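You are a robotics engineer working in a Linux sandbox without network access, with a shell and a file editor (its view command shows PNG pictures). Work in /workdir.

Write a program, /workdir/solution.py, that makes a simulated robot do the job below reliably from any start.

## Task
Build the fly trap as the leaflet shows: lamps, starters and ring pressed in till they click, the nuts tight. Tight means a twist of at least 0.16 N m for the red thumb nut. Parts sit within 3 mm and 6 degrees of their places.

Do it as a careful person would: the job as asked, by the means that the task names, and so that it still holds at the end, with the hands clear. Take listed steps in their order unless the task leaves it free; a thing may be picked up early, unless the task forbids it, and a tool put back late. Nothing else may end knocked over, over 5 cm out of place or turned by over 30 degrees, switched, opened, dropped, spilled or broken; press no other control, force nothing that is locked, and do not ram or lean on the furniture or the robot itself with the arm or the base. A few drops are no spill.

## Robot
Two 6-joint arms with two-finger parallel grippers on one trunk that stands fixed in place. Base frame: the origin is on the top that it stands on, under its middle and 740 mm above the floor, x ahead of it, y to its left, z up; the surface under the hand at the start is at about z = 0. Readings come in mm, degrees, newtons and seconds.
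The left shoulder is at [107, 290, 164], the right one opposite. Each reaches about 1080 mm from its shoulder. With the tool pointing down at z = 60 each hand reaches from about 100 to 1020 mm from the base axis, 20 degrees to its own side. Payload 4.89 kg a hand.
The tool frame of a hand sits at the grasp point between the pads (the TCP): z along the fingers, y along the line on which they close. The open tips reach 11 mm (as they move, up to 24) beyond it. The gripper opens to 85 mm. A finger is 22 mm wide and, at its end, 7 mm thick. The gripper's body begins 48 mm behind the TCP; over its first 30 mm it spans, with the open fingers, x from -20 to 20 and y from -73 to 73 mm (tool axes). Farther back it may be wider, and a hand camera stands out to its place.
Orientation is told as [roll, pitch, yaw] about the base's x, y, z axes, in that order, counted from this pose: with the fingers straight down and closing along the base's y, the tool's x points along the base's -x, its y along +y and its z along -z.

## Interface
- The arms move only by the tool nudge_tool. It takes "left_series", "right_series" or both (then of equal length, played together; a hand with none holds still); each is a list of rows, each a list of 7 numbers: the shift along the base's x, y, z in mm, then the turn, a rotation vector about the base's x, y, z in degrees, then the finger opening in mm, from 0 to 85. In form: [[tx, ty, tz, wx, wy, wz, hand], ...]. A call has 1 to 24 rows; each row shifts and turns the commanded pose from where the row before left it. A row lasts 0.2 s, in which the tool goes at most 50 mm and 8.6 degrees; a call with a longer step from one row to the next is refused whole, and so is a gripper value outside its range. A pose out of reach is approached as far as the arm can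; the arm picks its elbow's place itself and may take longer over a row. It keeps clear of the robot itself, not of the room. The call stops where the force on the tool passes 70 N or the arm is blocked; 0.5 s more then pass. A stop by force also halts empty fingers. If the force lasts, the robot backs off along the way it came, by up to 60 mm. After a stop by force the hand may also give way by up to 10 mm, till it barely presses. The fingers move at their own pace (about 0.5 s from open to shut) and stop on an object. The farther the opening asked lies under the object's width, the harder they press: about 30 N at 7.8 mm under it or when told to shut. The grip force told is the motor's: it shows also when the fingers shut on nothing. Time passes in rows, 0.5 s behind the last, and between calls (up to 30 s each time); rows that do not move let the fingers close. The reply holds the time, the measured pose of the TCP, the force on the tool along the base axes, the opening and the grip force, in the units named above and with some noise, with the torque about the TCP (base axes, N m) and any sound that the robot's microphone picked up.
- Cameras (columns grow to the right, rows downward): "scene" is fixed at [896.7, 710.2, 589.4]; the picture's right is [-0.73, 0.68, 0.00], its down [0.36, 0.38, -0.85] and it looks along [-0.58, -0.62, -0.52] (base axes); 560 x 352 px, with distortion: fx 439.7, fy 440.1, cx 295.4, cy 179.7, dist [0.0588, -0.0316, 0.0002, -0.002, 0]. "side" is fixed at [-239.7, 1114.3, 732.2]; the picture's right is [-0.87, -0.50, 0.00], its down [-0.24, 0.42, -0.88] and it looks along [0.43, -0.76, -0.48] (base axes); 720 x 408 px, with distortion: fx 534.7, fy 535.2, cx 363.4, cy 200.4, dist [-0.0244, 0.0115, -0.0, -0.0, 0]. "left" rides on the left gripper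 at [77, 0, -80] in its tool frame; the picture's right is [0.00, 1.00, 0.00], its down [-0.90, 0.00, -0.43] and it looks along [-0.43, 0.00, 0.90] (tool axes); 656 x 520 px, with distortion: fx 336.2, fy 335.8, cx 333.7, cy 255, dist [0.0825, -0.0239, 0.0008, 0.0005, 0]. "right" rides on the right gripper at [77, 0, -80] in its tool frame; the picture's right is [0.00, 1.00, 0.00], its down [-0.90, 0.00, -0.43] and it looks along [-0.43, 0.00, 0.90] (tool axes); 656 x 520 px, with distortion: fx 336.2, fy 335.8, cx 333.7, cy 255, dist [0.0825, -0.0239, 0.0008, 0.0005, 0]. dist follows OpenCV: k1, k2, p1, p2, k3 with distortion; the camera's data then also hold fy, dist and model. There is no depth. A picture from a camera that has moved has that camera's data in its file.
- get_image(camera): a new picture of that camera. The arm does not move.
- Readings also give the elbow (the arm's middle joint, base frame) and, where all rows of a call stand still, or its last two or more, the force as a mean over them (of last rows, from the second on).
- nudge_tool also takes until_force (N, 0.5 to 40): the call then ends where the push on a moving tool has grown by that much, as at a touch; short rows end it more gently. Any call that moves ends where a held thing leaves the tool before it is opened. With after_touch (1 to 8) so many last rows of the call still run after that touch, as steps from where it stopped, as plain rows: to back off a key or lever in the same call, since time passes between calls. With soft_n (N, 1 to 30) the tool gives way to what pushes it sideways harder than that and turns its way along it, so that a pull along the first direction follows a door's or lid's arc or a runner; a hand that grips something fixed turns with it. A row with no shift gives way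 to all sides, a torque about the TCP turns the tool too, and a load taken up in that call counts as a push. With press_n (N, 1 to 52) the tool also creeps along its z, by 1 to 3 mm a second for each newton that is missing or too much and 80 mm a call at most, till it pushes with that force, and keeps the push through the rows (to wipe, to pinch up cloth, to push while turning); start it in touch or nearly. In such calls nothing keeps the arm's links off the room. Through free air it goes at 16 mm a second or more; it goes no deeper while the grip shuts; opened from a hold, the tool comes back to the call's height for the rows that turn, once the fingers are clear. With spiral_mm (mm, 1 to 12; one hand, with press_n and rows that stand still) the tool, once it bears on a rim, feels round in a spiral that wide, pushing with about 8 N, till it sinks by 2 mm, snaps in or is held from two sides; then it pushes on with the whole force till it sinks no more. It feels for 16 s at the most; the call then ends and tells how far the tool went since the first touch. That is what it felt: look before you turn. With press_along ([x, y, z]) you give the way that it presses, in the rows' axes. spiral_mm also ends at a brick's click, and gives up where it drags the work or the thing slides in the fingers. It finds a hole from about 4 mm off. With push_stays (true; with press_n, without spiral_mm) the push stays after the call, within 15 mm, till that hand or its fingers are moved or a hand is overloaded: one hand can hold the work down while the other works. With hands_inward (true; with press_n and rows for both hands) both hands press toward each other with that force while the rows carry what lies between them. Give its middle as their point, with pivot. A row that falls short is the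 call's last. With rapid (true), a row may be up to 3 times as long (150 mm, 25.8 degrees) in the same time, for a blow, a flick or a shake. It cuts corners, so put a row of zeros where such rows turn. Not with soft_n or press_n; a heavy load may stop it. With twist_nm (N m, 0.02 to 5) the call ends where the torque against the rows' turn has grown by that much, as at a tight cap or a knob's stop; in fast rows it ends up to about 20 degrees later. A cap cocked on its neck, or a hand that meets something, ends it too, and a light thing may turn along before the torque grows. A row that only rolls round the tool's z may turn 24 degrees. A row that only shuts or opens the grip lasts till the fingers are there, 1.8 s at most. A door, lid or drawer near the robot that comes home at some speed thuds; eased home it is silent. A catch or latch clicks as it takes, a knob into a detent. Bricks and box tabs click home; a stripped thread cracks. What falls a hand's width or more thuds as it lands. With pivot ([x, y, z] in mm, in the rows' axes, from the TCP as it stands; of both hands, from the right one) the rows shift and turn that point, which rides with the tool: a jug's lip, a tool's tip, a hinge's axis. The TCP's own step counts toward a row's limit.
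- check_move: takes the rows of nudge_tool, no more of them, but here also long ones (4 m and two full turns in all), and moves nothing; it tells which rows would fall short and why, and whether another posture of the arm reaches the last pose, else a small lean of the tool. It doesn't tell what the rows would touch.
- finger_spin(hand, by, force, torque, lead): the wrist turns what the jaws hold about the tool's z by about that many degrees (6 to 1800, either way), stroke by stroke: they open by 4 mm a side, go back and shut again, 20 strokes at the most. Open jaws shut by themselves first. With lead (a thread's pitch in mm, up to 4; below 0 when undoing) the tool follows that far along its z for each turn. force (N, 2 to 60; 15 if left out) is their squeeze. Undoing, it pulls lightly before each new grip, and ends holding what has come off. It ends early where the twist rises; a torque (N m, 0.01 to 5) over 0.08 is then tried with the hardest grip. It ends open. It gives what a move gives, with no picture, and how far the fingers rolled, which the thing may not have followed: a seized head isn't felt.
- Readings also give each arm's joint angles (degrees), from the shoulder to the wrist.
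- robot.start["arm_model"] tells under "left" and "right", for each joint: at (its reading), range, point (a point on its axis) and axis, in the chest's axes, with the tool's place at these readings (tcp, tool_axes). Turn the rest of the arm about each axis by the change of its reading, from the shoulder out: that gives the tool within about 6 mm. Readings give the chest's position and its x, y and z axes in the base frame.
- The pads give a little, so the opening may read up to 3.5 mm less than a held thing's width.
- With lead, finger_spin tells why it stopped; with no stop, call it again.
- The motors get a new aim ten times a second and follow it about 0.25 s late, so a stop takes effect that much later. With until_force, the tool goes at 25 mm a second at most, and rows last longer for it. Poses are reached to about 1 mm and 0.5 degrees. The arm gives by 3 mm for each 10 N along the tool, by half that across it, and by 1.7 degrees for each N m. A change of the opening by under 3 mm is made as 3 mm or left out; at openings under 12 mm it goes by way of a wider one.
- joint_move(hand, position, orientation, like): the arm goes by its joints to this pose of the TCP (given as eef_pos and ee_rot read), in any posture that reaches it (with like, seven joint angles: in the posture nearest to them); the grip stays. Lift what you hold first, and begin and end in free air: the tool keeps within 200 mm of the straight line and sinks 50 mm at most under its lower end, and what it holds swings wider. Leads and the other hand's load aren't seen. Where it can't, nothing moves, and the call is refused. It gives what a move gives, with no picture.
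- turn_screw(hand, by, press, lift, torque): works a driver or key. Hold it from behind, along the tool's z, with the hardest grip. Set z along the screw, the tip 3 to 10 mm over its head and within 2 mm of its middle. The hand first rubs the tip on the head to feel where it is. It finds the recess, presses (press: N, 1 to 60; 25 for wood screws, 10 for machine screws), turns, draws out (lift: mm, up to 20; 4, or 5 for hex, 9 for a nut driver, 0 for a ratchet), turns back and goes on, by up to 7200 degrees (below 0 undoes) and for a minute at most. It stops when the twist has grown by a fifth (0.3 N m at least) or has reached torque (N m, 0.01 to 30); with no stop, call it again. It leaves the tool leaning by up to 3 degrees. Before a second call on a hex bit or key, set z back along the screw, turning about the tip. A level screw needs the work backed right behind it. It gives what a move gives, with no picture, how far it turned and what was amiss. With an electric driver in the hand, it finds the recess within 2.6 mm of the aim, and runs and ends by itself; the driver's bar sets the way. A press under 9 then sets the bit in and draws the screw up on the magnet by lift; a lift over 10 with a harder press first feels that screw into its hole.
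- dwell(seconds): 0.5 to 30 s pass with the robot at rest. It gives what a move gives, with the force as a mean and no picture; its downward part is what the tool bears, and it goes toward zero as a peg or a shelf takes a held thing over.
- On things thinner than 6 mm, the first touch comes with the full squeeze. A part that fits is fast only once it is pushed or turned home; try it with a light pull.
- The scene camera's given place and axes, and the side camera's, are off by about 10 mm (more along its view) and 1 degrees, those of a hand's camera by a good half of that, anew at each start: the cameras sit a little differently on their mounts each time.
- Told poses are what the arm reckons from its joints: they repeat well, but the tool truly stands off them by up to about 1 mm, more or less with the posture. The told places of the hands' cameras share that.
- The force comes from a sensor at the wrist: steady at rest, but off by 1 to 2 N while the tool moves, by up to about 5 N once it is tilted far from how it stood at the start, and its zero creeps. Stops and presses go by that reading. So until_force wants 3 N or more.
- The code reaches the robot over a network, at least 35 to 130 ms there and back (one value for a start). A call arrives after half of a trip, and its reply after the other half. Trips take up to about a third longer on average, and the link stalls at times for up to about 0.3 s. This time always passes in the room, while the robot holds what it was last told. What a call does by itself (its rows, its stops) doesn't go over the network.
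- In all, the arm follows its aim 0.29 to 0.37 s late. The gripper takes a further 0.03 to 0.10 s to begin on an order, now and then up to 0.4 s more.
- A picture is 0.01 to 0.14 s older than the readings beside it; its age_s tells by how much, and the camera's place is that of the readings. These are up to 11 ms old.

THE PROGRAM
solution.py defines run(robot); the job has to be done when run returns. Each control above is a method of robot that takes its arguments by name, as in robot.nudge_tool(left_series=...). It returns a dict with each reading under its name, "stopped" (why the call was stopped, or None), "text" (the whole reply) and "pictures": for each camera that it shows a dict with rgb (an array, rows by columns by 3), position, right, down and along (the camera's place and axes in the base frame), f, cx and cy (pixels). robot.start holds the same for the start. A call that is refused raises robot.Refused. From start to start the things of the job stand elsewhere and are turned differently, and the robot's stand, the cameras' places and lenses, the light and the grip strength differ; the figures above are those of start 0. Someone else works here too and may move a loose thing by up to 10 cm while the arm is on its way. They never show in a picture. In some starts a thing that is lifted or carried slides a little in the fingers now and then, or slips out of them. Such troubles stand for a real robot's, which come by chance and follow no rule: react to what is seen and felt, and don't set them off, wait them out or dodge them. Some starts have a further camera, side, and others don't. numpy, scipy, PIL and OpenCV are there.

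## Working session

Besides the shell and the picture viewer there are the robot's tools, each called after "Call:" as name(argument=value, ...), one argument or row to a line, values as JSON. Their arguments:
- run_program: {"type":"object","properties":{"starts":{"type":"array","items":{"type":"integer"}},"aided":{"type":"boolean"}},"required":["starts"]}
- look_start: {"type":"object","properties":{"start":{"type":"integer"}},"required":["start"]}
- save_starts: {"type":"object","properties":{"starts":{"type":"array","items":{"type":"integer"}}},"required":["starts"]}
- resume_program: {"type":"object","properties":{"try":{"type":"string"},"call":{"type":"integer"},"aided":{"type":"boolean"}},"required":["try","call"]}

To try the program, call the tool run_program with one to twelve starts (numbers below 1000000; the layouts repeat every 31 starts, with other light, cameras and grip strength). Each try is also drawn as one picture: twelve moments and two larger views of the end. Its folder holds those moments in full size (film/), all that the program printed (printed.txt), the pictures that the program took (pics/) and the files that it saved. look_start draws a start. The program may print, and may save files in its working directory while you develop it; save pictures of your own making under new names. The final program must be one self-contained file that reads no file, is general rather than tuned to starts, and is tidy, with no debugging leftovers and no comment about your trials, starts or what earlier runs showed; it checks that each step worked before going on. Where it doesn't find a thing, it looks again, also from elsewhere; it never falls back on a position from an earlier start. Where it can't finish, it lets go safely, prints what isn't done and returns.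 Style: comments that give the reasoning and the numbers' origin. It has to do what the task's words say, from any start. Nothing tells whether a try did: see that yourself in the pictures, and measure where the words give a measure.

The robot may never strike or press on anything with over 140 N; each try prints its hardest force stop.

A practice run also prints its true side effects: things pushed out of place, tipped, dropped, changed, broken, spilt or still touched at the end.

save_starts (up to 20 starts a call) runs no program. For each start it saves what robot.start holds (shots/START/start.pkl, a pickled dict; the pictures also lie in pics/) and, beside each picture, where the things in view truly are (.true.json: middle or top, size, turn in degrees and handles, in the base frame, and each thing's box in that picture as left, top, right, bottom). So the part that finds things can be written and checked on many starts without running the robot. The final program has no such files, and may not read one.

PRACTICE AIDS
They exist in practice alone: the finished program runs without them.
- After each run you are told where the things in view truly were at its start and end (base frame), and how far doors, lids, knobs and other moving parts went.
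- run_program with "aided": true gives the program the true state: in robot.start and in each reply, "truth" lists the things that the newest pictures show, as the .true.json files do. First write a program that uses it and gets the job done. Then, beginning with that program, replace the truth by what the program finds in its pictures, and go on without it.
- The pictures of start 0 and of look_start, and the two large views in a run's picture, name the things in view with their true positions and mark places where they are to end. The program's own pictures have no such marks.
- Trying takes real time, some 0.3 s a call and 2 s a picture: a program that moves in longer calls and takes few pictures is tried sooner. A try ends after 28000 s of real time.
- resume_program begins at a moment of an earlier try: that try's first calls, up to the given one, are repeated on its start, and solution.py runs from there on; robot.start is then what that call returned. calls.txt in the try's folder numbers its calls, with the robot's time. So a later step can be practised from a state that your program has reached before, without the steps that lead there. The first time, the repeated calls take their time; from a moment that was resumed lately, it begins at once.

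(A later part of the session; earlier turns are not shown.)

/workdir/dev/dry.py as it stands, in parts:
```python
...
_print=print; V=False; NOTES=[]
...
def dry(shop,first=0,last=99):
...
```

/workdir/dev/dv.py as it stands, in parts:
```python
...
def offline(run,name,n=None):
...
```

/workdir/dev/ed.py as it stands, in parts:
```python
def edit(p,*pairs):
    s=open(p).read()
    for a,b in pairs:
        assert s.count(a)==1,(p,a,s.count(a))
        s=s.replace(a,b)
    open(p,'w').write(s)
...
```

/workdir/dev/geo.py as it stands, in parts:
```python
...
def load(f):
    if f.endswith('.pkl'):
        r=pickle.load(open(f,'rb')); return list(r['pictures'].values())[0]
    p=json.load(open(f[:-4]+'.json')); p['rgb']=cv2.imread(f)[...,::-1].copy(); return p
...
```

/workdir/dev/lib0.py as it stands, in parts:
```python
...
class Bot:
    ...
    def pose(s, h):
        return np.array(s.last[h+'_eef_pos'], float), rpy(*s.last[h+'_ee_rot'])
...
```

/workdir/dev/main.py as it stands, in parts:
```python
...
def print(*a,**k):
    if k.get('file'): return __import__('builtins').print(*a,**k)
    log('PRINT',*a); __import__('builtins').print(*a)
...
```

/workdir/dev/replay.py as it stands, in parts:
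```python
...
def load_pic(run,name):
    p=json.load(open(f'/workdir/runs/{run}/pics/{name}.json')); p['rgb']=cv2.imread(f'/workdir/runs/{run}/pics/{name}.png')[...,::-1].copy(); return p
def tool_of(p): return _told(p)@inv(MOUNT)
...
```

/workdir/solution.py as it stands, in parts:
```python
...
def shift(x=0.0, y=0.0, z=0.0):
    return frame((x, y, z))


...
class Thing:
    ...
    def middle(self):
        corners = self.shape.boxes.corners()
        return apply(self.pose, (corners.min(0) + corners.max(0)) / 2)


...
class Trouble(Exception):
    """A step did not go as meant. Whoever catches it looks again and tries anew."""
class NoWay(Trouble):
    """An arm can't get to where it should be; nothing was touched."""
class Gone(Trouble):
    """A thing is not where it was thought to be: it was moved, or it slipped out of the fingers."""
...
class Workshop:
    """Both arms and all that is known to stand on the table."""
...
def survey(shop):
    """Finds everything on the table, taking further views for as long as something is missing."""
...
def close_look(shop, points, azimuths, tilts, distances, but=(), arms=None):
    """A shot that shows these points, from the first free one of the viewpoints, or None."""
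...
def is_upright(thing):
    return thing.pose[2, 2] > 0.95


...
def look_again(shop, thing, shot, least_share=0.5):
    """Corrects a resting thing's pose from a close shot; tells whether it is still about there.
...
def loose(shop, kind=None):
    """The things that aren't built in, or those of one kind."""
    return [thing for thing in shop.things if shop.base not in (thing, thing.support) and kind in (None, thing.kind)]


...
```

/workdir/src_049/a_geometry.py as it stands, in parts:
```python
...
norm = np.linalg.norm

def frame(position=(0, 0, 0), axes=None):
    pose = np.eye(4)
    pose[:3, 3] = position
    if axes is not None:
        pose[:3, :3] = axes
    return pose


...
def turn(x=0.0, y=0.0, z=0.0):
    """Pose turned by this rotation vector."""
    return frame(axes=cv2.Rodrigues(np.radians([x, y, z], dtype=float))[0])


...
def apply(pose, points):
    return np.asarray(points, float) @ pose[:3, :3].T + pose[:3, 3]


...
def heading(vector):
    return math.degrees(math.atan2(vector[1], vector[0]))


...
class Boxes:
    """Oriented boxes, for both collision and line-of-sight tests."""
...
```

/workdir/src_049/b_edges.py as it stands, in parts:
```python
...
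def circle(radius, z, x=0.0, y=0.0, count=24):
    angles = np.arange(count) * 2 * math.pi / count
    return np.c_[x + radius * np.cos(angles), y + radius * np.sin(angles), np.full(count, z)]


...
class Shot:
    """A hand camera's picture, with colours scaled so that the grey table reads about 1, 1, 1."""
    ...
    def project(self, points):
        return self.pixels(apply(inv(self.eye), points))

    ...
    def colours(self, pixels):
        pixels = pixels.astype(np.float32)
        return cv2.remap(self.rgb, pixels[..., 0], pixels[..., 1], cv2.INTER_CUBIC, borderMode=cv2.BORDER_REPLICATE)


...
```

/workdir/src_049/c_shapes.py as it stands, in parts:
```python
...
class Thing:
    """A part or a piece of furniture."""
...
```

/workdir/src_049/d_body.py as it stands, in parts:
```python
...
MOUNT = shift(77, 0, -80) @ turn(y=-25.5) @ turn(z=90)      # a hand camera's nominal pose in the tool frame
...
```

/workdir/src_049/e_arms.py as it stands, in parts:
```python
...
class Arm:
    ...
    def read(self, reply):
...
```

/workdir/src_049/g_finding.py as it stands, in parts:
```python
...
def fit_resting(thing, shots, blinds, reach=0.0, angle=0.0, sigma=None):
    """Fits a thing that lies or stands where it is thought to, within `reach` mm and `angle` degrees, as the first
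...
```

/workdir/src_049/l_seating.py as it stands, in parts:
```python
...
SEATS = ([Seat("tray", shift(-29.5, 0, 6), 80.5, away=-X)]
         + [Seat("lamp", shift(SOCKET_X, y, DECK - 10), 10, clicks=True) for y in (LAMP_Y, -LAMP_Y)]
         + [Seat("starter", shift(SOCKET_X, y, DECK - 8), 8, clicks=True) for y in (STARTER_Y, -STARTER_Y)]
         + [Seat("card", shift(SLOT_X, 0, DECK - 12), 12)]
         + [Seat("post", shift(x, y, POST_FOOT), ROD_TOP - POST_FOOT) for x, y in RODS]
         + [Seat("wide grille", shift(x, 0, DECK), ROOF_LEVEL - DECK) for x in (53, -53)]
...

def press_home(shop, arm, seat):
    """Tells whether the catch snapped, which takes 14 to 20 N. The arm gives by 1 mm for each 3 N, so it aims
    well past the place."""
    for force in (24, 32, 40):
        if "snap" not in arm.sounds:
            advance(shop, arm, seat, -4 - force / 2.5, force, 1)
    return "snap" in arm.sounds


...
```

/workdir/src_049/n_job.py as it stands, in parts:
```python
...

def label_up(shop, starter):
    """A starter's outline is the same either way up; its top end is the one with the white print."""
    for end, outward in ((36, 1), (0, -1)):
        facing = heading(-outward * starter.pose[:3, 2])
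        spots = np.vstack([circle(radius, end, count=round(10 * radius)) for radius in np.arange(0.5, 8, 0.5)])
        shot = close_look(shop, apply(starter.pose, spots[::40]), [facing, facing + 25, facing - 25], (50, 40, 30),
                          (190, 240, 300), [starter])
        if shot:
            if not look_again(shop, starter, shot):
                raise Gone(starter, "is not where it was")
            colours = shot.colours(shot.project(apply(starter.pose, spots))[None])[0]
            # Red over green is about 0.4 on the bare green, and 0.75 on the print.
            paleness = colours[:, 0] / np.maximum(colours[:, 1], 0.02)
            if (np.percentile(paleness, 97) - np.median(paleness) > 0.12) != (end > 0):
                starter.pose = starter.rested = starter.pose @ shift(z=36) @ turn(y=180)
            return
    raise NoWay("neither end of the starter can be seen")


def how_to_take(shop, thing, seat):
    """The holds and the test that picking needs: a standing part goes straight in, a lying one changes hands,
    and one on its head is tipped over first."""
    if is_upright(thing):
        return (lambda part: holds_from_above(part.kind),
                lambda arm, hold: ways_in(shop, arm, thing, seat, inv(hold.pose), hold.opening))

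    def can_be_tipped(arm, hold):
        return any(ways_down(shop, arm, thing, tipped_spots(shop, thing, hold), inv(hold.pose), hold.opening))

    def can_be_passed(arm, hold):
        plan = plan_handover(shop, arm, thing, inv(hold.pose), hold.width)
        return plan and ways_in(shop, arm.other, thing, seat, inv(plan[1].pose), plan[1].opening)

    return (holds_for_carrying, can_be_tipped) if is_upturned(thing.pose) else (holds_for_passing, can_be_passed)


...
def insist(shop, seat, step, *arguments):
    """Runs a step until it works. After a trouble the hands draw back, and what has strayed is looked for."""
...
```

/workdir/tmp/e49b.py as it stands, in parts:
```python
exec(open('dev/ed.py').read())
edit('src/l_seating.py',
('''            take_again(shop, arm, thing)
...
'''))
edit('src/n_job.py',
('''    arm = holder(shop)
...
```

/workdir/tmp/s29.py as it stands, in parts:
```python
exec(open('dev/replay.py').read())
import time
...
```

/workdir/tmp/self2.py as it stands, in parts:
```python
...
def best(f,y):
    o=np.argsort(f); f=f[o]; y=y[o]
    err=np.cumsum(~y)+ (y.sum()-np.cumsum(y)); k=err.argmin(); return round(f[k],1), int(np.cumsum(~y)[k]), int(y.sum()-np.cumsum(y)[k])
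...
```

View /workdir/tmp/v51.png

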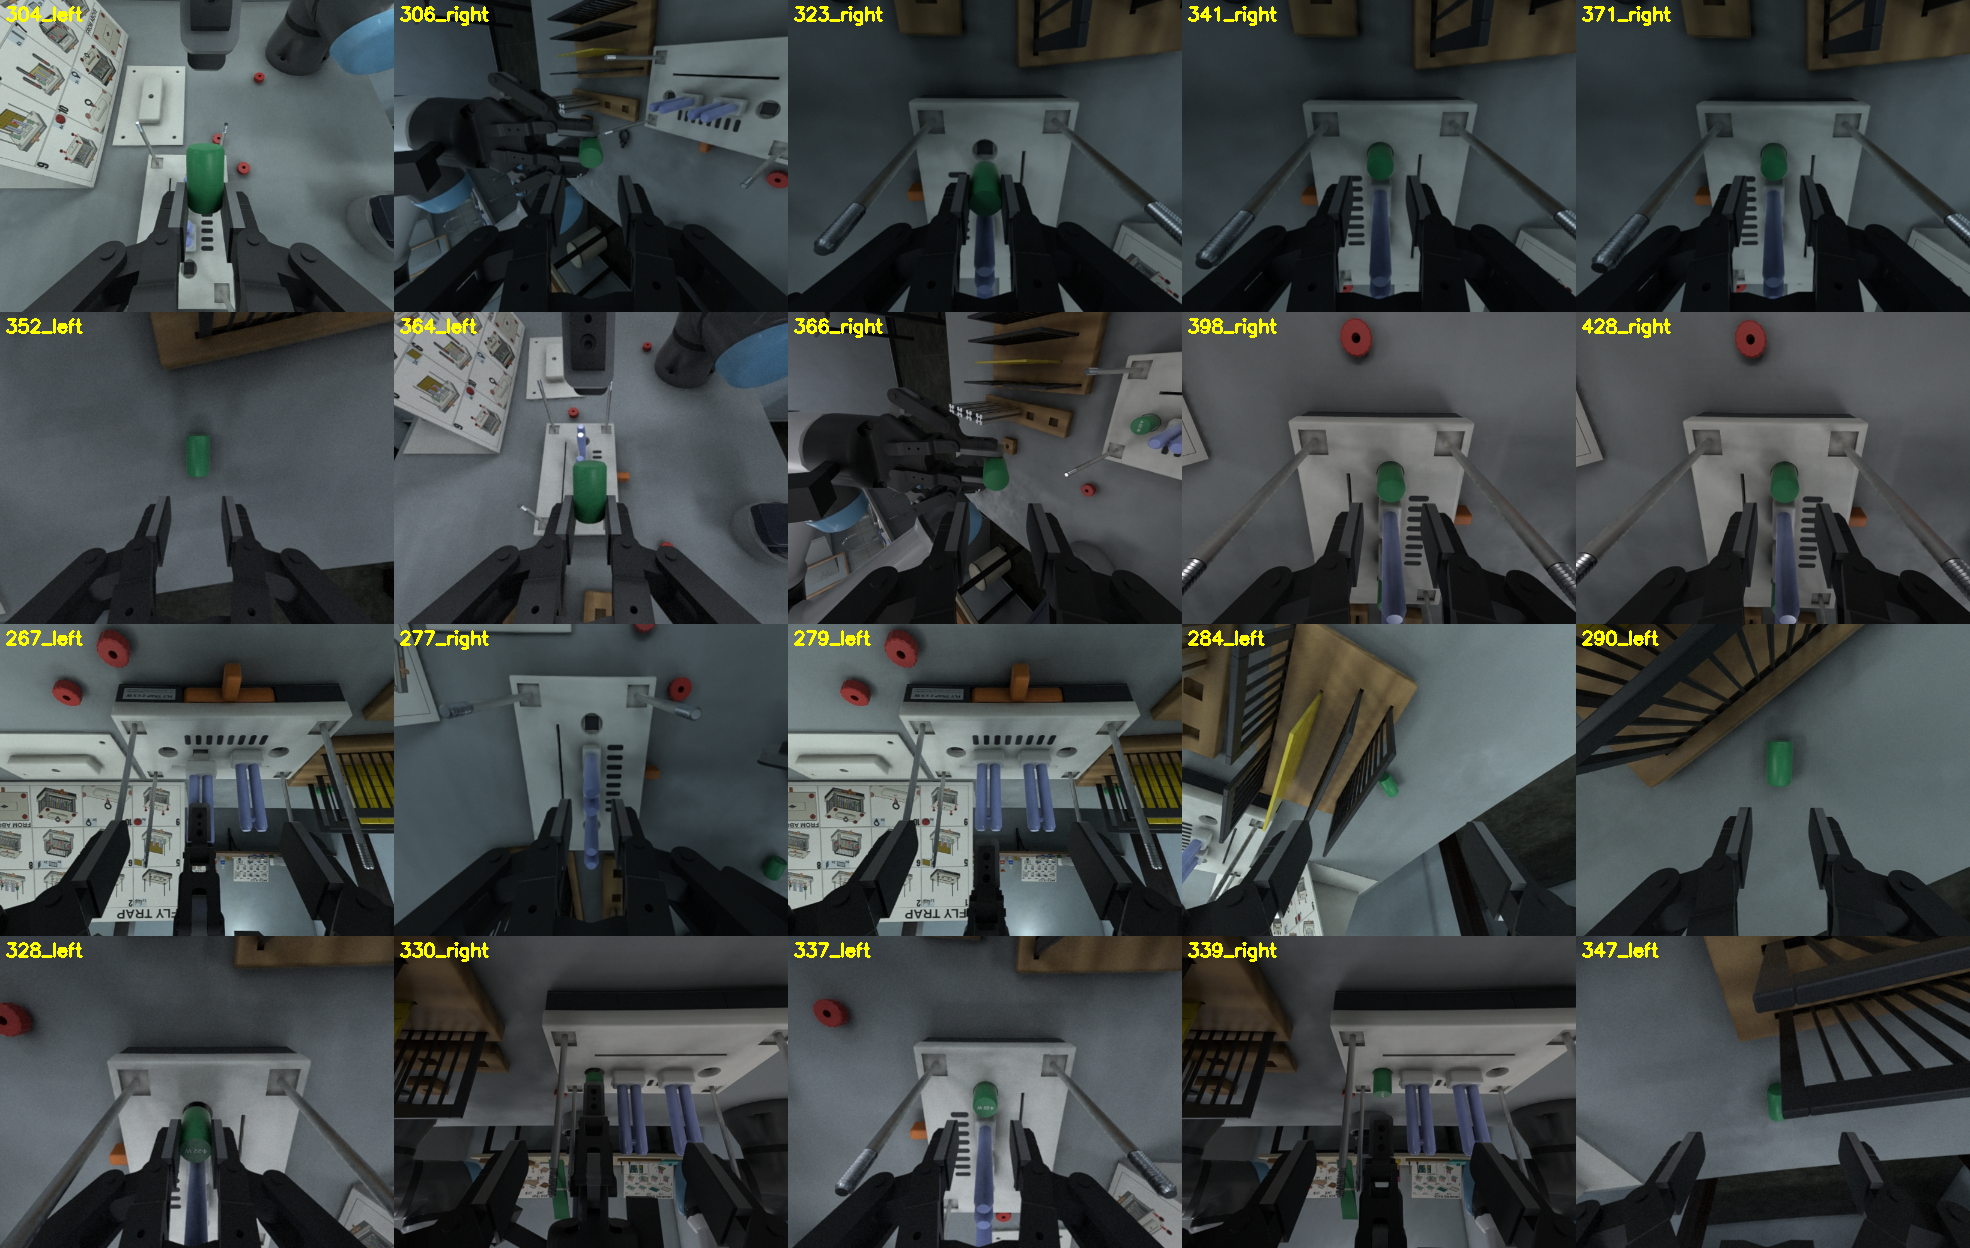

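```bash
cd /workdir && cat > tmp/t36.py <<'E'
exec(open('dev/replay.py').read())
spots_of=lambda end:np.vstack([circle(r,end,count=round(10*r)) for r in np.arange(0.5,8,0.5)])
out=[]; tiles=[]
for f in sorted(glob.glob('runs/051*/pics/*.json')+glob.glob('runs/048*/pics/*.json')+glob.glob('runs/046*/pics/*.json')+glob.glob('runs/044*/pics/*.json')):
    if 'true' in f or not ('left' in f or 'right' in f): continue
    p=json.load(open(f)); a=np.array(p['along']); tilt=math.degrees(math.acos(-a[2]))
    if min(abs(tilt-t) for t in (50,40,30))>1.6 or abs(p['right'][2])>0.03: continue
    d=(p['position'][2]-10.5)/-a[2]; D=min((190,240,300),key=lambda x:abs(x-d))
    if abs(d-D)>22: continue
    run,name=f.split('/')[1],os.path.basename(f)[:-5]; p=load_pic(run,name)
    c=p['rgb'][int(p['cy'])-12:int(p['cy'])+12,int(p['cx'])-12:int(p['cx'])+12].astype(float)
    if ((c[...,1]>1.4*c[...,0]).mean())<0.15: continue
    tool=tool_of(p); eye=tool@MOUNT; eye[2,3]=10.5-D*a[2]; s=Shot(p,eye,tool,85.); s.robot=Boxes()
    target=eye[:3,3]+D*a; best=None
    for off in (0,25,-25):
        t=Thing('starter',frame(target)@turn(z=heading(a)+off)@turn(y=90))
        fit=fit_resting(t,[s],Boxes(),5,6)
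        if best is None or fit.evidence>best[0].evidence: best=fit,t
    fit,t=best; px=s.project(apply(t.pose,spots_of(0))); col=s.colours(px[None])[0]
    pale=col[:,0]/np.maximum(col[:,1],0.02); old=np.percentile(pale,97)-np.median(pale)
    red=col[:,0]/np.median(col[:,1]); new=np.percentile(red,97)-np.median(red)
    out.append((old,new,(pale<0.6).mean(),np.median(pale),np.percentile(col[:,1],5)/np.median(col[:,1]),fit.share,run,name,D))
    x,y=px.mean(0).astype(int); tiles.append(cv2.resize(p['rgb'][y-24:y+24,x-24:x+24,::-1],(120,120)))
order=np.argsort([o[0] for o in out])
for k in order: print('%.2f %.2f green %.2f med %.2f dark %.2f share %.2f %s %s %d'%out[k])
T=[cv2.putText(tiles[k].copy(),'%.2f %.2f'%out[k][:2],(2,12),0,0.45,(0,255,255),1) for k in order]; T+=[T[0]*0]*(-len(T)%14)
cv2.imwrite('tmp/v52.png',np.vstack([np.hstack(T[i:i+14]) for i in range(0,len(T),14)]))
E
timeout 150 python tmp/t36.py
```

```text
0.01 0.02 green 0.00 med 0.64 dark 0.98 share 0.00 044_start99 316_right 300
0.02 0.22 green 0.17 med 0.99 dark 0.84 share 0.28 051_start131 333_left 190
0.02 0.03 green 1.00 med 0.40 dark 0.86 share 0.90 044_start95 251_left 190
0.02 0.03 green 1.00 med 0.38 dark 0.85 share 0.78 044_start99 324_left 190
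0.02 0.04 green 1.00 med 0.38 dark 0.89 share 1.00 046_start102 298_right 190
0.02 0.05 green 1.00 med 0.39 dark 0.83 share 1.00 051_start131 242_right 190
0.03 0.04 green 1.00 med 0.36 dark 0.91 share 0.88 046_start103 317_right 190
0.03 0.04 green 1.00 med 0.41 dark 0.89 share 0.99 051_start60 297_left 190
0.03 0.05 green 1.00 med 0.44 dark 0.88 share 1.00 046_start101 301_left 190
0.03 0.04 green 1.00 med 0.38 dark 0.87 share 0.94 048_start24 263_left 190
0.03 0.05 green 1.00 med 0.40 dark 0.85 share 0.97 051_start60 361_left 190
0.03 0.07 green 1.00 med 0.39 dark 0.80 share 0.40 048_start26 252_right 190
0.03 0.05 green 1.00 med 0.42 dark 0.86 share 0.90 048_start29 335_left 190
0.03 0.04 green 1.00 med 0.41 dark 0.84 share 1.00 051_start131 345_right 190
0.03 0.04 green 1.00 med 0.41 dark 0.82 share 0.99 051_start144 286_right 190
0.03 0.05 green 1.00 med 0.41 dark 0.87 share 0.96 048_start29 308_left 190
0.04 0.06 green 1.00 med 0.40 dark 0.86 share 1.00 046_start51 269_right 190
0.04 0.06 green 1.00 med 0.37 dark 0.87 share 0.83 046_start79 336_left 190
0.04 0.05 green 1.00 med 0.36 dark 0.85 share 0.88 044_start96 297_left 190
0.04 0.05 green 1.00 med 0.36 dark 0.85 share 0.93 044_start77 274_left 190
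0.04 0.07 green 1.00 med 0.39 dark 0.85 share 0.83 046_start103 377_left 300
0.04 0.04 green 1.00 med 0.40 dark 0.89 share 1.00 044_start93 248_left 300
0.04 0.05 green 1.00 med 0.39 dark 0.86 share 0.97 051_start142 328_right 190
0.04 0.06 green 1.00 med 0.37 dark 0.77 share 1.00 044_start97 325_left 300
0.04 0.03 green 1.00 med 0.42 dark 0.89 share 1.00 046_start79 279_left 300
0.04 0.06 green 1.00 med 0.32 dark 0.86 share 0.97 044_start100 310_right 190
0.04 0.03 green 1.00 med 0.38 dark 0.88 share 0.96 051_start124 246_left 300
0.04 0.04 green 1.00 med 0.38 dark 0.87 share 1.00 048_start30 363_right 190
0.04 0.03 green 1.00 med 0.42 dark 0.89 share 0.92 044_start99 248_left 190
0.05 0.06 green 1.00 med 0.40 dark 0.81 share 0.95 051_start52 247_left 240
0.05 0.05 green 1.00 med 0.40 dark 0.83 share 0.99 044_start96 358_left 190
0.05 0.06 green 1.00 med 0.42 dark 0.82 share 1.00 044_start97 265_right 190
0.05 0.03 green 1.00 med 0.42 dark 0.88 share 0.79 044_start48 266_left 300
0.05 0.08 green 1.00 med 0.32 dark 0.81 share 0.96 044_start100 249_right 190
0.05 0.04 green 1.00 med 0.33 dark 0.86 share 0.97 046_start105 284_right 190
0.05 0.05 green 1.00 med 0.42 dark 0.88 share 0.72 048_start22 299_left 300
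0.06 0.06 green 1.00 med 0.40 dark 0.85 share 0.88 046_start107 327_left 240
0.06 0.06 green 1.00 med 0.37 dark 0.79 share 0.85 051_start128 243_left 300
0.06 0.09 green 1.00 med 0.36 dark 0.86 share 0.97 048_start27 310_left 190
0.06 0.03 green 1.00 med 0.42 dark 0.87 share 0.98 051_start59 232_left 300
0.06 0.09 green 1.00 med 0.36 dark 0.84 share 0.97 044_start104 291_right 190
0.07 0.03 green 1.00 med 0.46 dark 0.85 share 0.96 048_start22 365_left 190
0.07 0.07 green 1.00 med 0.43 dark 0.86 share 0.98 046_start102 289_right 300
0.07 0.09 green 1.00 med 0.39 dark 0.80 share 0.95 051_start128 308_right 190
0.08 0.08 green 1.00 med 0.38 dark 0.89 share 0.94 046_start108 329_right 300
0.09 0.06 green 1.00 med 0.41 dark 0.87 share 0.88 048_start25 275_left 190
0.09 0.06 green 1.00 med 0.40 dark 0.87 share 0.78 046_start49 347_right 190
0.10 0.07 green 1.00 med 0.45 dark 0.91 share 0.94 046_start50 298_left 300
0.10 0.08 green 0.99 med 0.46 dark 0.83 share 0.92 046_start51 328_left 190
0.11 0.10 green 1.00 med 0.45 dark 0.86 share 0.90 051_start59 293_left 300
0.12 0.09 green 1.00 med 0.39 dark 0.87 share 0.90 051_start58 324_left 300
0.16 0.36 green 1.00 med 0.41 dark 0.68 share 0.29 051_start131 312_right 190
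0.19 0.43 green 1.00 med 0.37 dark 0.67 share 0.31 044_start100 317_right 190
0.26 0.47 green 0.78 med 0.46 dark 0.87 share 0.88 046_start49 290_right 240
0.26 0.44 green 0.75 med 0.46 dark 0.87 share 0.87 051_start58 347_left 300
0.28 0.52 green 0.78 med 0.44 dark 0.77 share 0.91 051_start58 266_left 300
0.31 0.53 green 0.70 med 0.46 dark 0.85 share 0.91 046_start108 269_left 300
0.32 0.59 green 0.76 med 0.44 dark 0.89 share 0.96 048_start24 333_left 300
0.32 0.59 green 0.74 med 0.45 dark 0.85 share 1.00 044_start93 309_right 240
0.33 0.55 green 0.79 med 0.43 dark 0.78 share 0.97 044_start48 326_left 240
0.34 0.56 green 0.80 med 0.39 dark 0.85 share 0.96 044_start104 351_left 300
0.34 0.60 green 0.71 med 0.47 dark 0.84 share 0.97 051_start59 323_left 190
0.35 0.60 green 0.75 med 0.45 dark 0.78 share 0.89 051_start134 343_left 190
0.35 0.59 green 0.78 med 0.39 dark 0.85 share 1.00 048_start23 347_right 300
0.35 0.59 green 0.77 med 0.42 dark 0.89 share 0.97 048_start26 244_left 240
0.36 0.66 green 0.76 med 0.44 dark 0.88 share 1.00 048_start26 308_left 190
0.36 0.67 green 0.79 med 0.42 dark 0.85 share 1.00 044_start98 268_right 240
0.36 0.65 green 0.79 med 0.42 dark 0.87 share 0.98 051_start131 300_right 240
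0.36 0.64 green 0.78 med 0.42 dark 0.85 share 0.86 048_start23 288_left 240
0.37 0.60 green 0.80 med 0.39 dark 0.83 share 0.98 051_start142 272_right 240
0.37 0.68 green 0.76 med 0.45 dark 0.86 share 0.94 048_start29 389_left 190
0.37 0.71 green 0.77 med 0.45 dark 0.86 share 1.00 051_start109 398_left 190
0.37 0.61 green 0.78 med 0.41 dark 0.87 share 0.95 044_start94 336_right 190
0.37 0.68 green 0.77 med 0.43 dark 0.86 share 1.00 046_start102 384_right 190
0.37 0.60 green 0.79 med 0.39 dark 0.86 share 0.78 044_start77 334_left 240
0.38 0.64 green 0.73 med 0.44 dark 0.91 share 0.94 051_start134 336_left 190
0.38 0.63 green 0.78 med 0.40 dark 0.85 share 0.79 048_start25 267_left 190
0.38 0.66 green 0.75 med 0.43 dark 0.89 share 0.94 051_start134 401_left 190
0.38 0.67 green 0.79 med 0.42 dark 0.84 share 0.95 051_start109 308_left 190
0.39 0.65 green 0.77 med 0.39 dark 0.86 share 0.97 046_start50 360_right 190
0.39 0.63 green 0.79 med 0.39 dark 0.88 share 0.79 044_start94 312_right 190
0.39 0.75 green 0.81 med 0.41 dark 0.84 share 0.99 048_start25 360_right 190
0.39 0.65 green 0.80 med 0.40 dark 0.87 share 0.99 046_start102 359_right 190
0.39 0.69 green 0.82 med 0.38 dark 0.85 share 1.00 046_start105 343_left 190
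0.39 0.65 green 0.77 med 0.41 dark 0.85 share 1.00 046_start78 452_left 190
0.40 0.74 green 0.77 med 0.42 dark 0.90 share 0.97 051_start52 309_right 190
0.40 0.69 green 0.79 med 0.40 dark 0.87 share 0.99 044_start47 310_left 190
0.40 0.73 green 0.77 med 0.42 dark 0.87 share 1.00 044_start94 249_left 190
0.40 0.71 green 0.78 med 0.41 dark 0.90 share 1.00 044_start100 337_left 190
0.40 0.69 green 0.81 med 0.39 dark 0.83 share 0.88 046_start107 268_right 190
0.40 0.71 green 0.77 med 0.43 dark 0.85 share 1.00 051_start109 313_left 190
0.40 0.61 green 0.76 med 0.39 dark 0.84 share 1.00 051_start124 307_right 190
0.40 0.68 green 0.80 med 0.39 dark 0.83 share 0.96 044_start95 315_right 190
0.40 0.70 green 0.79 med 0.39 dark 0.85 share 1.00 046_start78 363_right 190
0.40 0.68 green 0.78 med 0.41 dark 0.87 share 1.00 046_start78 334_left 190
0.41 0.69 green 0.78 med 0.40 dark 0.85 share 0.82 048_start25 335_left 190
0.41 0.69 green 0.82 med 0.37 dark 0.86 share 0.97 051_start134 426_right 190
0.41 0.70 green 0.78 med 0.40 dark 0.89 share 1.00 046_start78 328_left 190
0.41 0.73 green 0.80 med 0.38 dark 0.85 share 1.00 044_start47 377_left 190
0.41 0.69 green 0.78 med 0.40 dark 0.82 share 0.97 044_start47 403_left 190
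0.41 0.75 green 0.78 med 0.42 dark 0.85 share 1.00 051_start109 372_left 190
0.41 0.74 green 0.79 med 0.40 dark 0.84 share 0.96 046_start101 359_left 190
0.42 0.74 green 0.81 med 0.38 dark 0.87 share 0.99 044_start98 330_right 190
0.42 0.71 green 0.82 med 0.37 dark 0.86 share 0.92 044_start104 386_right 190
0.42 0.71 green 0.79 med 0.36 dark 0.87 share 0.97 048_start30 306_right 190
0.42 0.76 green 0.77 med 0.42 dark 0.89 share 1.00 044_start47 315_left 190
0.42 0.68 green 0.78 med 0.36 dark 0.86 share 0.99 046_start103 402_right 190
0.44 0.44 green 0.82 med 0.45 dark 0.93 share 0.88 051_start137 284_left 300
0.45 0.75 green 0.83 med 0.31 dark 0.81 share 0.96 046_start78 428_right 190
0.60 2.30 green 0.69 med 0.42 dark 0.76 share 0.81 048_start27 371_left 240
0.69 0.18 green 0.69 med 0.41 dark 0.54 share 0.58 051_start144 347_left 190
```

View /workdir/tmp/v52.png

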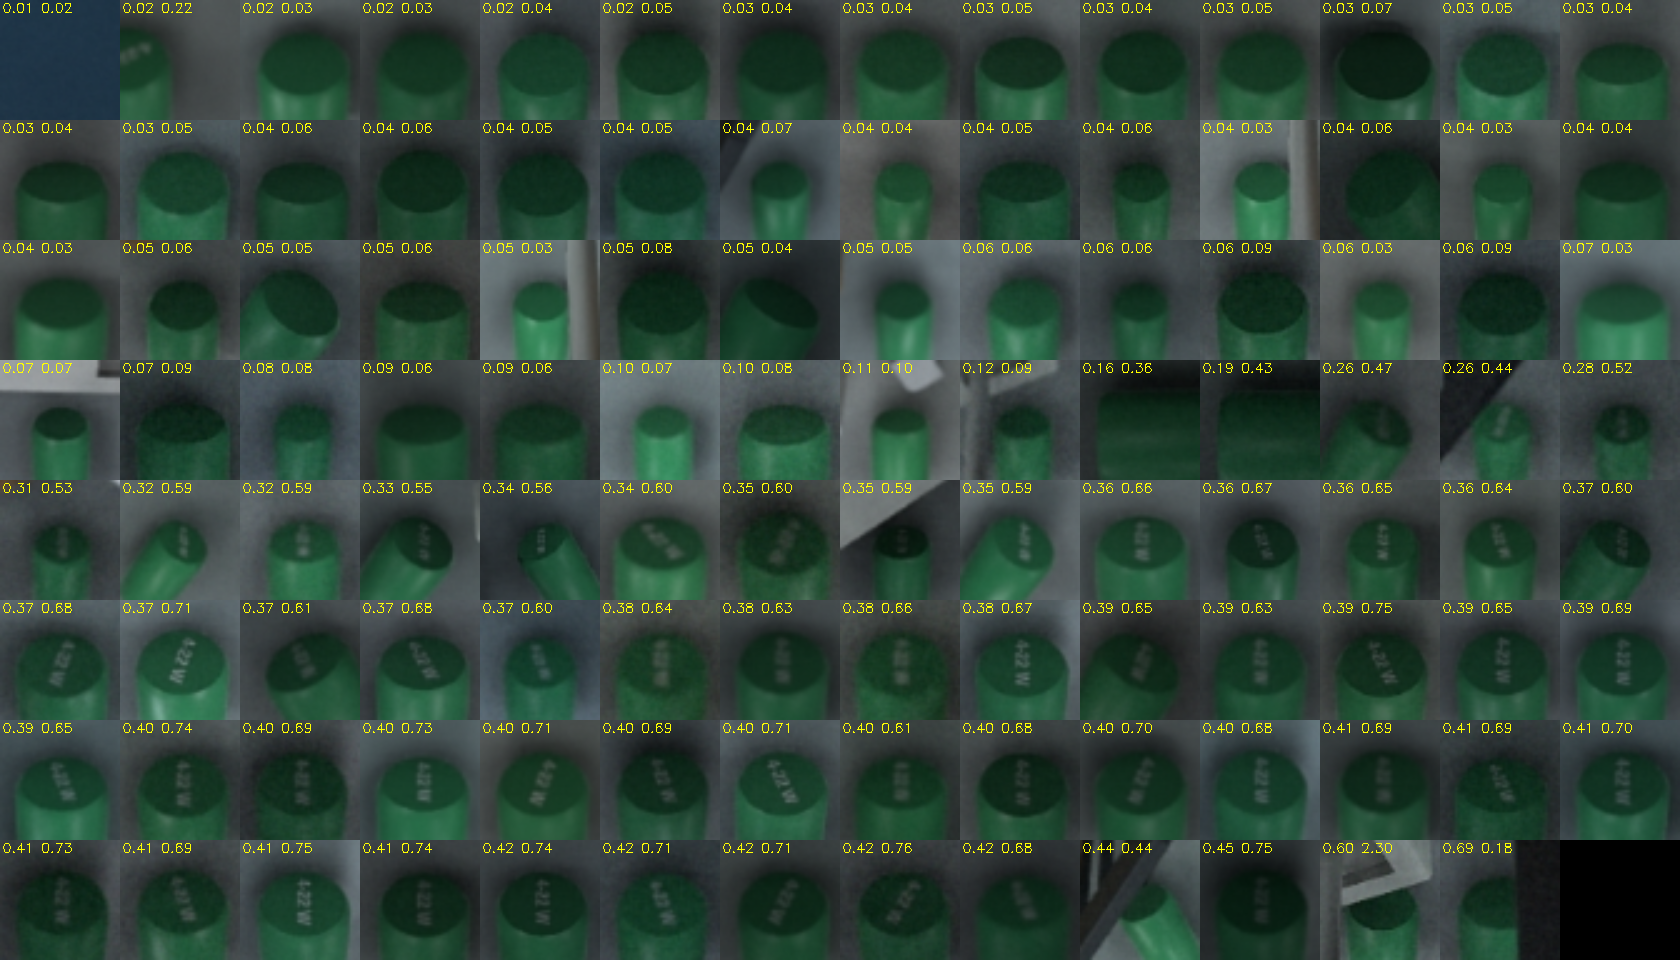

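```bash
cd /workdir && python - <<'E'
s=open('tmp/t36.py').read()
s=s.replace("    out.append((old,new,(pale<0.6).mean(),np.median(pale),np.percentile(col[:,1],5)/np.median(col[:,1]),fit.share,run,name,D))",
"""    odd=pale>np.percentile(pale,30)+0.17; sp=spots_of(0); off=norm(sp[odd,:2].mean(0)) if odd.any() else 0
    light=np.median(col[odd,1])/np.median(col[~odd,1]) if odd.any() else 0
    out.append((old,odd.mean(),off,light,np.percentile(pale,30),fit.share,run,name,D))""")
s=s.replace("'%.2f %.2f green %.2f med %.2f dark %.2f share","'%.2f odd %.2f off %.1f light %.2f p30 %.2f share").replace("for k in order: print","for k in order[[0,1]].tolist()+order[42:].tolist(): print")
open('tmp/t37.py','w').write(s)
E
timeout 150 python tmp/t37.py | cut -c1-90; grep -n "def squared" -A22 src/i_holds.py; grep -n "def turned_alike" -A10 src/i_holds.py; grep -n "class Thing" -A25 src/c_shapes.py
```

```text
0.01 odd 0.00 off 0.0 light 0.00 p30 0.64 share 0.00 044_start99 316_right 300
0.02 odd 0.00 off 0.0 light 0.00 p30 0.91 share 0.28 051_start131 333_left 190
0.07 odd 0.00 off 0.0 light 0.00 p30 0.42 share 0.98 046_start102 289_right 300
0.07 odd 0.00 off 0.0 light 0.00 p30 0.37 share 0.95 051_start128 308_right 190
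0.08 odd 0.00 off 0.0 light 0.00 p30 0.36 share 0.94 046_start108 329_right 300
0.09 odd 0.00 off 0.0 light 0.00 p30 0.40 share 0.88 048_start25 275_left 190
0.09 odd 0.00 off 0.0 light 0.00 p30 0.39 share 0.78 046_start49 347_right 190
0.10 odd 0.00 off 0.0 light 0.00 p30 0.44 share 0.94 046_start50 298_left 300
0.10 odd 0.00 off 7.5 light 0.83 p30 0.45 share 0.92 046_start51 328_left 190
0.11 odd 0.00 off 0.0 light 0.00 p30 0.44 share 0.90 051_start59 293_left 300
0.12 odd 0.01 off 7.3 light 0.94 p30 0.37 share 0.90 051_start58 324_left 300
0.16 odd 0.13 off 4.8 light 1.37 p30 0.37 share 0.29 051_start131 312_right 190
0.19 odd 0.16 off 5.7 light 1.41 p30 0.32 share 0.31 044_start100 317_right 190
0.26 odd 0.26 off 0.3 light 1.15 p30 0.41 share 0.88 046_start49 290_right 240
0.26 odd 0.27 off 0.7 light 1.20 p30 0.42 share 0.87 051_start58 347_left 300
0.28 odd 0.28 off 0.2 light 1.19 p30 0.40 share 0.91 051_start58 266_left 300
0.31 odd 0.33 off 0.7 light 1.22 p30 0.40 share 0.91 046_start108 269_left 300
0.32 odd 0.27 off 0.6 light 1.20 p30 0.40 share 0.96 048_start24 333_left 300
0.32 odd 0.28 off 0.4 light 1.17 p30 0.41 share 1.00 044_start93 309_right 240
0.33 odd 0.23 off 0.4 light 1.20 p30 0.41 share 0.97 044_start48 326_left 240
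0.34 odd 0.24 off 0.6 light 1.22 p30 0.38 share 0.96 044_start104 351_left 300
0.34 odd 0.26 off 0.5 light 1.21 p30 0.45 share 0.97 051_start59 323_left 190
0.35 odd 0.26 off 0.3 light 1.24 p30 0.42 share 0.89 051_start134 343_left 190
0.35 odd 0.29 off 0.7 light 1.21 p30 0.35 share 1.00 048_start23 347_right 300
0.35 odd 0.25 off 0.7 light 1.21 p30 0.40 share 0.97 048_start26 244_left 240
0.36 odd 0.24 off 0.4 light 1.19 p30 0.43 share 1.00 048_start26 308_left 190
0.36 odd 0.23 off 0.1 light 1.25 p30 0.40 share 1.00 044_start98 268_right 240
0.36 odd 0.24 off 0.2 light 1.23 p30 0.40 share 0.98 051_start131 300_right 240
0.36 odd 0.26 off 0.5 light 1.21 p30 0.40 share 0.86 048_start23 288_left 240
0.37 odd 0.26 off 0.5 light 1.21 p30 0.36 share 0.98 051_start142 272_right 240
0.37 odd 0.24 off 0.2 light 1.24 p30 0.44 share 0.94 048_start29 389_left 190
0.37 odd 0.23 off 0.5 light 1.22 p30 0.43 share 1.00 051_start109 398_left 190
0.37 odd 0.26 off 0.5 light 1.21 p30 0.39 share 0.95 044_start94 336_right 190
0.37 odd 0.24 off 0.4 light 1.21 p30 0.41 share 1.00 046_start102 384_right 190
0.37 odd 0.27 off 0.5 light 1.18 p30 0.36 share 0.78 044_start77 334_left 240
0.38 odd 0.28 off 0.3 light 1.23 p30 0.41 share 0.94 051_start134 336_left 190
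0.38 odd 0.25 off 0.4 light 1.19 p30 0.39 share 0.79 048_start25 267_left 190
0.38 odd 0.28 off 0.2 light 1.21 p30 0.40 share 0.94 051_start134 401_left 190
0.38 odd 0.22 off 0.2 light 1.25 p30 0.41 share 0.95 051_start109 308_left 190
0.39 odd 0.28 off 0.2 light 1.22 p30 0.37 share 0.97 046_start50 360_right 190
0.39 odd 0.24 off 0.6 light 1.21 p30 0.38 share 0.79 044_start94 312_right 190
0.39 odd 0.20 off 0.2 light 1.25 p30 0.40 share 0.99 048_start25 360_right 190
0.39 odd 0.23 off 0.7 light 1.22 p30 0.39 share 0.99 046_start102 359_right 190
0.39 odd 0.23 off 0.2 light 1.21 p30 0.37 share 1.00 046_start105 343_left 190
0.39 odd 0.25 off 0.6 light 1.19 p30 0.40 share 1.00 046_start78 452_left 190
0.40 odd 0.25 off 0.2 light 1.25 p30 0.40 share 0.97 051_start52 309_right 190
0.40 odd 0.24 off 0.4 light 1.25 p30 0.38 share 0.99 044_start47 310_left 190
0.40 odd 0.25 off 0.1 light 1.22 p30 0.41 share 1.00 044_start94 249_left 190
0.40 odd 0.25 off 0.2 light 1.24 p30 0.40 share 1.00 044_start100 337_left 190
0.40 odd 0.23 off 0.4 light 1.24 p30 0.38 share 0.88 046_start107 268_right 190
0.40 odd 0.23 off 0.2 light 1.22 p30 0.42 share 1.00 051_start109 313_left 190
0.40 odd 0.28 off 0.4 light 1.21 p30 0.37 share 1.00 051_start124 307_right 190
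0.40 odd 0.24 off 0.1 light 1.25 p30 0.38 share 0.96 044_start95 315_right 190
0.40 odd 0.25 off 0.6 light 1.20 p30 0.38 share 1.00 046_start78 363_right 190
0.40 odd 0.23 off 0.6 light 1.22 p30 0.40 share 1.00 046_start78 334_left 190
0.41 odd 0.26 off 0.3 light 1.20 p30 0.38 share 0.82 048_start25 335_left 190
0.41 odd 0.24 off 0.1 light 1.25 p30 0.34 share 0.97 051_start134 426_right 190
0.41 odd 0.25 off 0.2 light 1.24 p30 0.39 share 1.00 046_start78 328_left 190
0.41 odd 0.26 off 0.6 light 1.22 p30 0.35 share 1.00 044_start47 377_left 190
0.41 odd 0.25 off 0.7 light 1.20 p30 0.38 share 0.97 044_start47 403_left 190
0.41 odd 0.23 off 0.3 light 1.26 p30 0.41 share 1.00 051_start109 372_left 190
0.41 odd 0.25 off 0.2 light 1.23 p30 0.38 share 0.96 046_start101 359_left 190
0.42 odd 0.23 off 0.2 light 1.25 p30 0.37 share 0.99 044_start98 330_right 190
0.42 odd 0.24 off 0.2 light 1.24 p30 0.35 share 0.92 044_start104 386_right 190
0.42 odd 0.25 off 0.2 light 1.24 p30 0.35 share 0.97 048_start30 306_right 190
0.42 odd 0.24 off 0.4 light 1.25 p30 0.39 share 1.00 044_start47 315_left 190
0.42 odd 0.29 off 0.2 light 1.21 p30 0.33 share 0.99 046_start103 402_right 190
0.44 odd 0.19 off 5.5 light 0.98 p30 0.42 share 0.88 051_start137 284_left 300
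0.45 odd 0.25 off 0.6 light 1.23 p30 0.29 share 0.96 046_start78 428_right 190
0.60 odd 0.33 off 4.4 light 2.77 p30 0.39 share 0.81 048_start27 371_left 240
0.69 odd 0.32 off 4.5 light 0.56 p30 0.38 share 0.58 051_start144 347_left 190
140:def turned_alike(kind):
141-    """The turns about its own axis that leave a part the same."""
142-    step = {"tray": 360, "post": 90, "nut": 30, "starter": 30}.get(kind, 180)
143-    return [turn(z=angle) for angle in range(0, 360, step)]
120:class Thing:
121-    """A part or a piece of furniture."""
122-
123-    def __init__(self, kind, pose, support=None):
124-        self.kind, self.shape, self.pose = kind, SHAPES[kind], pose
125-        self.support = support      # the rack that it stands in, or the base once it is built in
126-        self.rested = pose          # where it last stood or lay
127-        self.tried = []             # the arms and holds that have been used on it
128-        self.slid = []              # the ways in which the fingers have tried to slide it
129-
130-    def boxes(self):
131-        return self.shape.boxes.at(self.pose)
132-
133-    def middle(self):
134-        corners = self.shape.boxes.corners()
135-        return apply(self.pose, (corners.min(0) + corners.max(0)) / 2)
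```

```bash
cd /workdir && cat > tmp/e52.py <<'E'
exec(open('dev/ed.py').read())
s=open('src/n_job.py').read()
i,j=s.index('def label_up('),s.index('def how_to_take(')
s=s[:i]+'''def has_print(shot, starter, spots):
    """Whether these spots on a starter's end bear the white print; None where something hides a part of the end.
    Red over green is about 0.4 on the bare green, and 0.75 on the print. That takes up a quarter of the face and is
    centred on it, whereas anything in front comes in from the rim and so lies 3 mm or more off the middle."""
    colours = shot.colours(shot.project(apply(starter.pose, spots))[None])[0]
    paleness = colours[:, 0] / np.maximum(colours[:, 1], 0.02)
    green = np.percentile(paleness, 30)
    pale = paleness > green + 0.17
    if green < 0.6 and pale.mean() < 0.05:
        return False
    if green < 0.6 and pale.mean() > 0.12 and norm(spots[pale, :2].mean(0)) < 2:
        return True
    return None


def label_up(shop, starter):
    """A starter's outline is the same either way up, but it only clicks in with the printed end on top."""
    for asides, (end, outward) in itertools.product(((0, 25, -25), (35,), (-35,)), ((36, 1), (0, -1))):
        if outward * starter.pose[2, 2] < -0.5:    # it stands on this end
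            continue
        facing = heading(-outward * starter.pose[:3, 2])
        spots = np.vstack([circle(radius, end, count=round(10 * radius)) for radius in np.arange(0.5, 8, 0.5)])
        shot = close_look(shop, apply(starter.pose, spots[::40]), facing + np.array(asides), (50, 40, 30),
                          (190, 240, 300), [starter])
        if shot and not look_again(shop, starter, shot):
            raise Gone(starter, "is not where it was")
        printed = shot and has_print(shot, starter, spots)
        if printed is not None:
            if printed != (end > 0):
                starter.pose = starter.rested = starter.pose @ shift(z=36) @ turn(y=180)
            return
    raise NoWay("neither end of the starter can be seen")


'''+s[j:]
open('src/n_job.py','w').write(s)
edit('src/l_seating.py',
('''press_home(shop, arm, seat)
    except Gone as gone:''','''press_home(shop, arm, seat)
        if seat.kind == "starter" and not fast:
            arm.hold = copy.copy(arm.hold)
            arm.hold.for_fitting = False    # so it is set down, and its print looked for anew
            raise Trouble("the starter went down without a click, and may be on its head")
    except Gone as gone:'''))
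E
python tmp/e52.py && python dev/build.py && awk 'length>120' solution.py; cp solution.py tmp/solution_052.py
cat > dev/x_label.py <<'E'
def run(robot):
    global label_up, has_print
    import time
    shop = Workshop(robot)
    survey(shop)
    plain, plain_print, count, t0 = label_up, has_print, [], time.time()

    def has_print(shot, starter, spots):
        r = plain_print(shot, starter, spots)
        print("  print?", r, starter.middle().round(), starter.pose[:3, 2].round(2), round(time.time() - t0))
        return r

    def label_up(shop, starter):
        plain(shop, starter)
        if not count:
            count.append(1)
            print("  forced the wrong way up")
            starter.pose = starter.rested = starter.pose @ shift(z=36) @ turn(y=180)
    for starter in loose(shop, "starter"):
        try:
            plain(shop, starter)
        except Trouble as t:
            print(t)
    try:
        insist(shop, SEATS[3], build_in, SEATS[3])
    except Lost as t:
        print("LOST", t)
    print("built", [s.kind for s in shop.built], "snap" in shop.left.sounds + shop.right.sounds)
E
cat > tmp/t38.py <<'E'
src=open('/workdir/dev/dry.py').read().split("if __name__")[0]
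exec(src)
R=np.random.default_rng(1); first=[]
def has_print(shot,st,spots):
    if not first or is_upright(st): return False
    return [None,True,False][R.integers(3)]
_ph=press_home
def press_home(shop,arm,seat):
    if not first: first.append(1); return False
    return _ph(shop,arm,seat)
V=True
shop=offline(sys.argv[1],'before0'); _print(dry(shop,3,4))
E
timeout 60 python tmp/t38.py 048_start27 2>&1 | tail -12 | cut -c1-300; (cat tmp/solution_052.py; echo; echo; cat dev/x_label.py) > solution.py; python -c "import ast;ast.parse(open('solution.py').read())"; grep -n "def __bool__\|def __len__" src/b_edges.py
```

```text
built 2657 lines
starter: the starter went down without a click, and may be on its head
moved starter from [241. 110.] to [248. 156.]
starter: the starter may have toppled
moved starter from [248. 156.] to [ 293. -294.]
starter: the starter lay on its head and has been tipped over
3 starter 13.8
(True, 14, 150, ['starter: the starter went down without a click, and may be on its head', 'moved starter from [241. 110.] to [248. 156.]', 'starter: the starter may have toppled', 'moved starter from [248. 156.] to [ 293. -294.]', 'starter: the starter lay on its head and has been tipped over'])
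```

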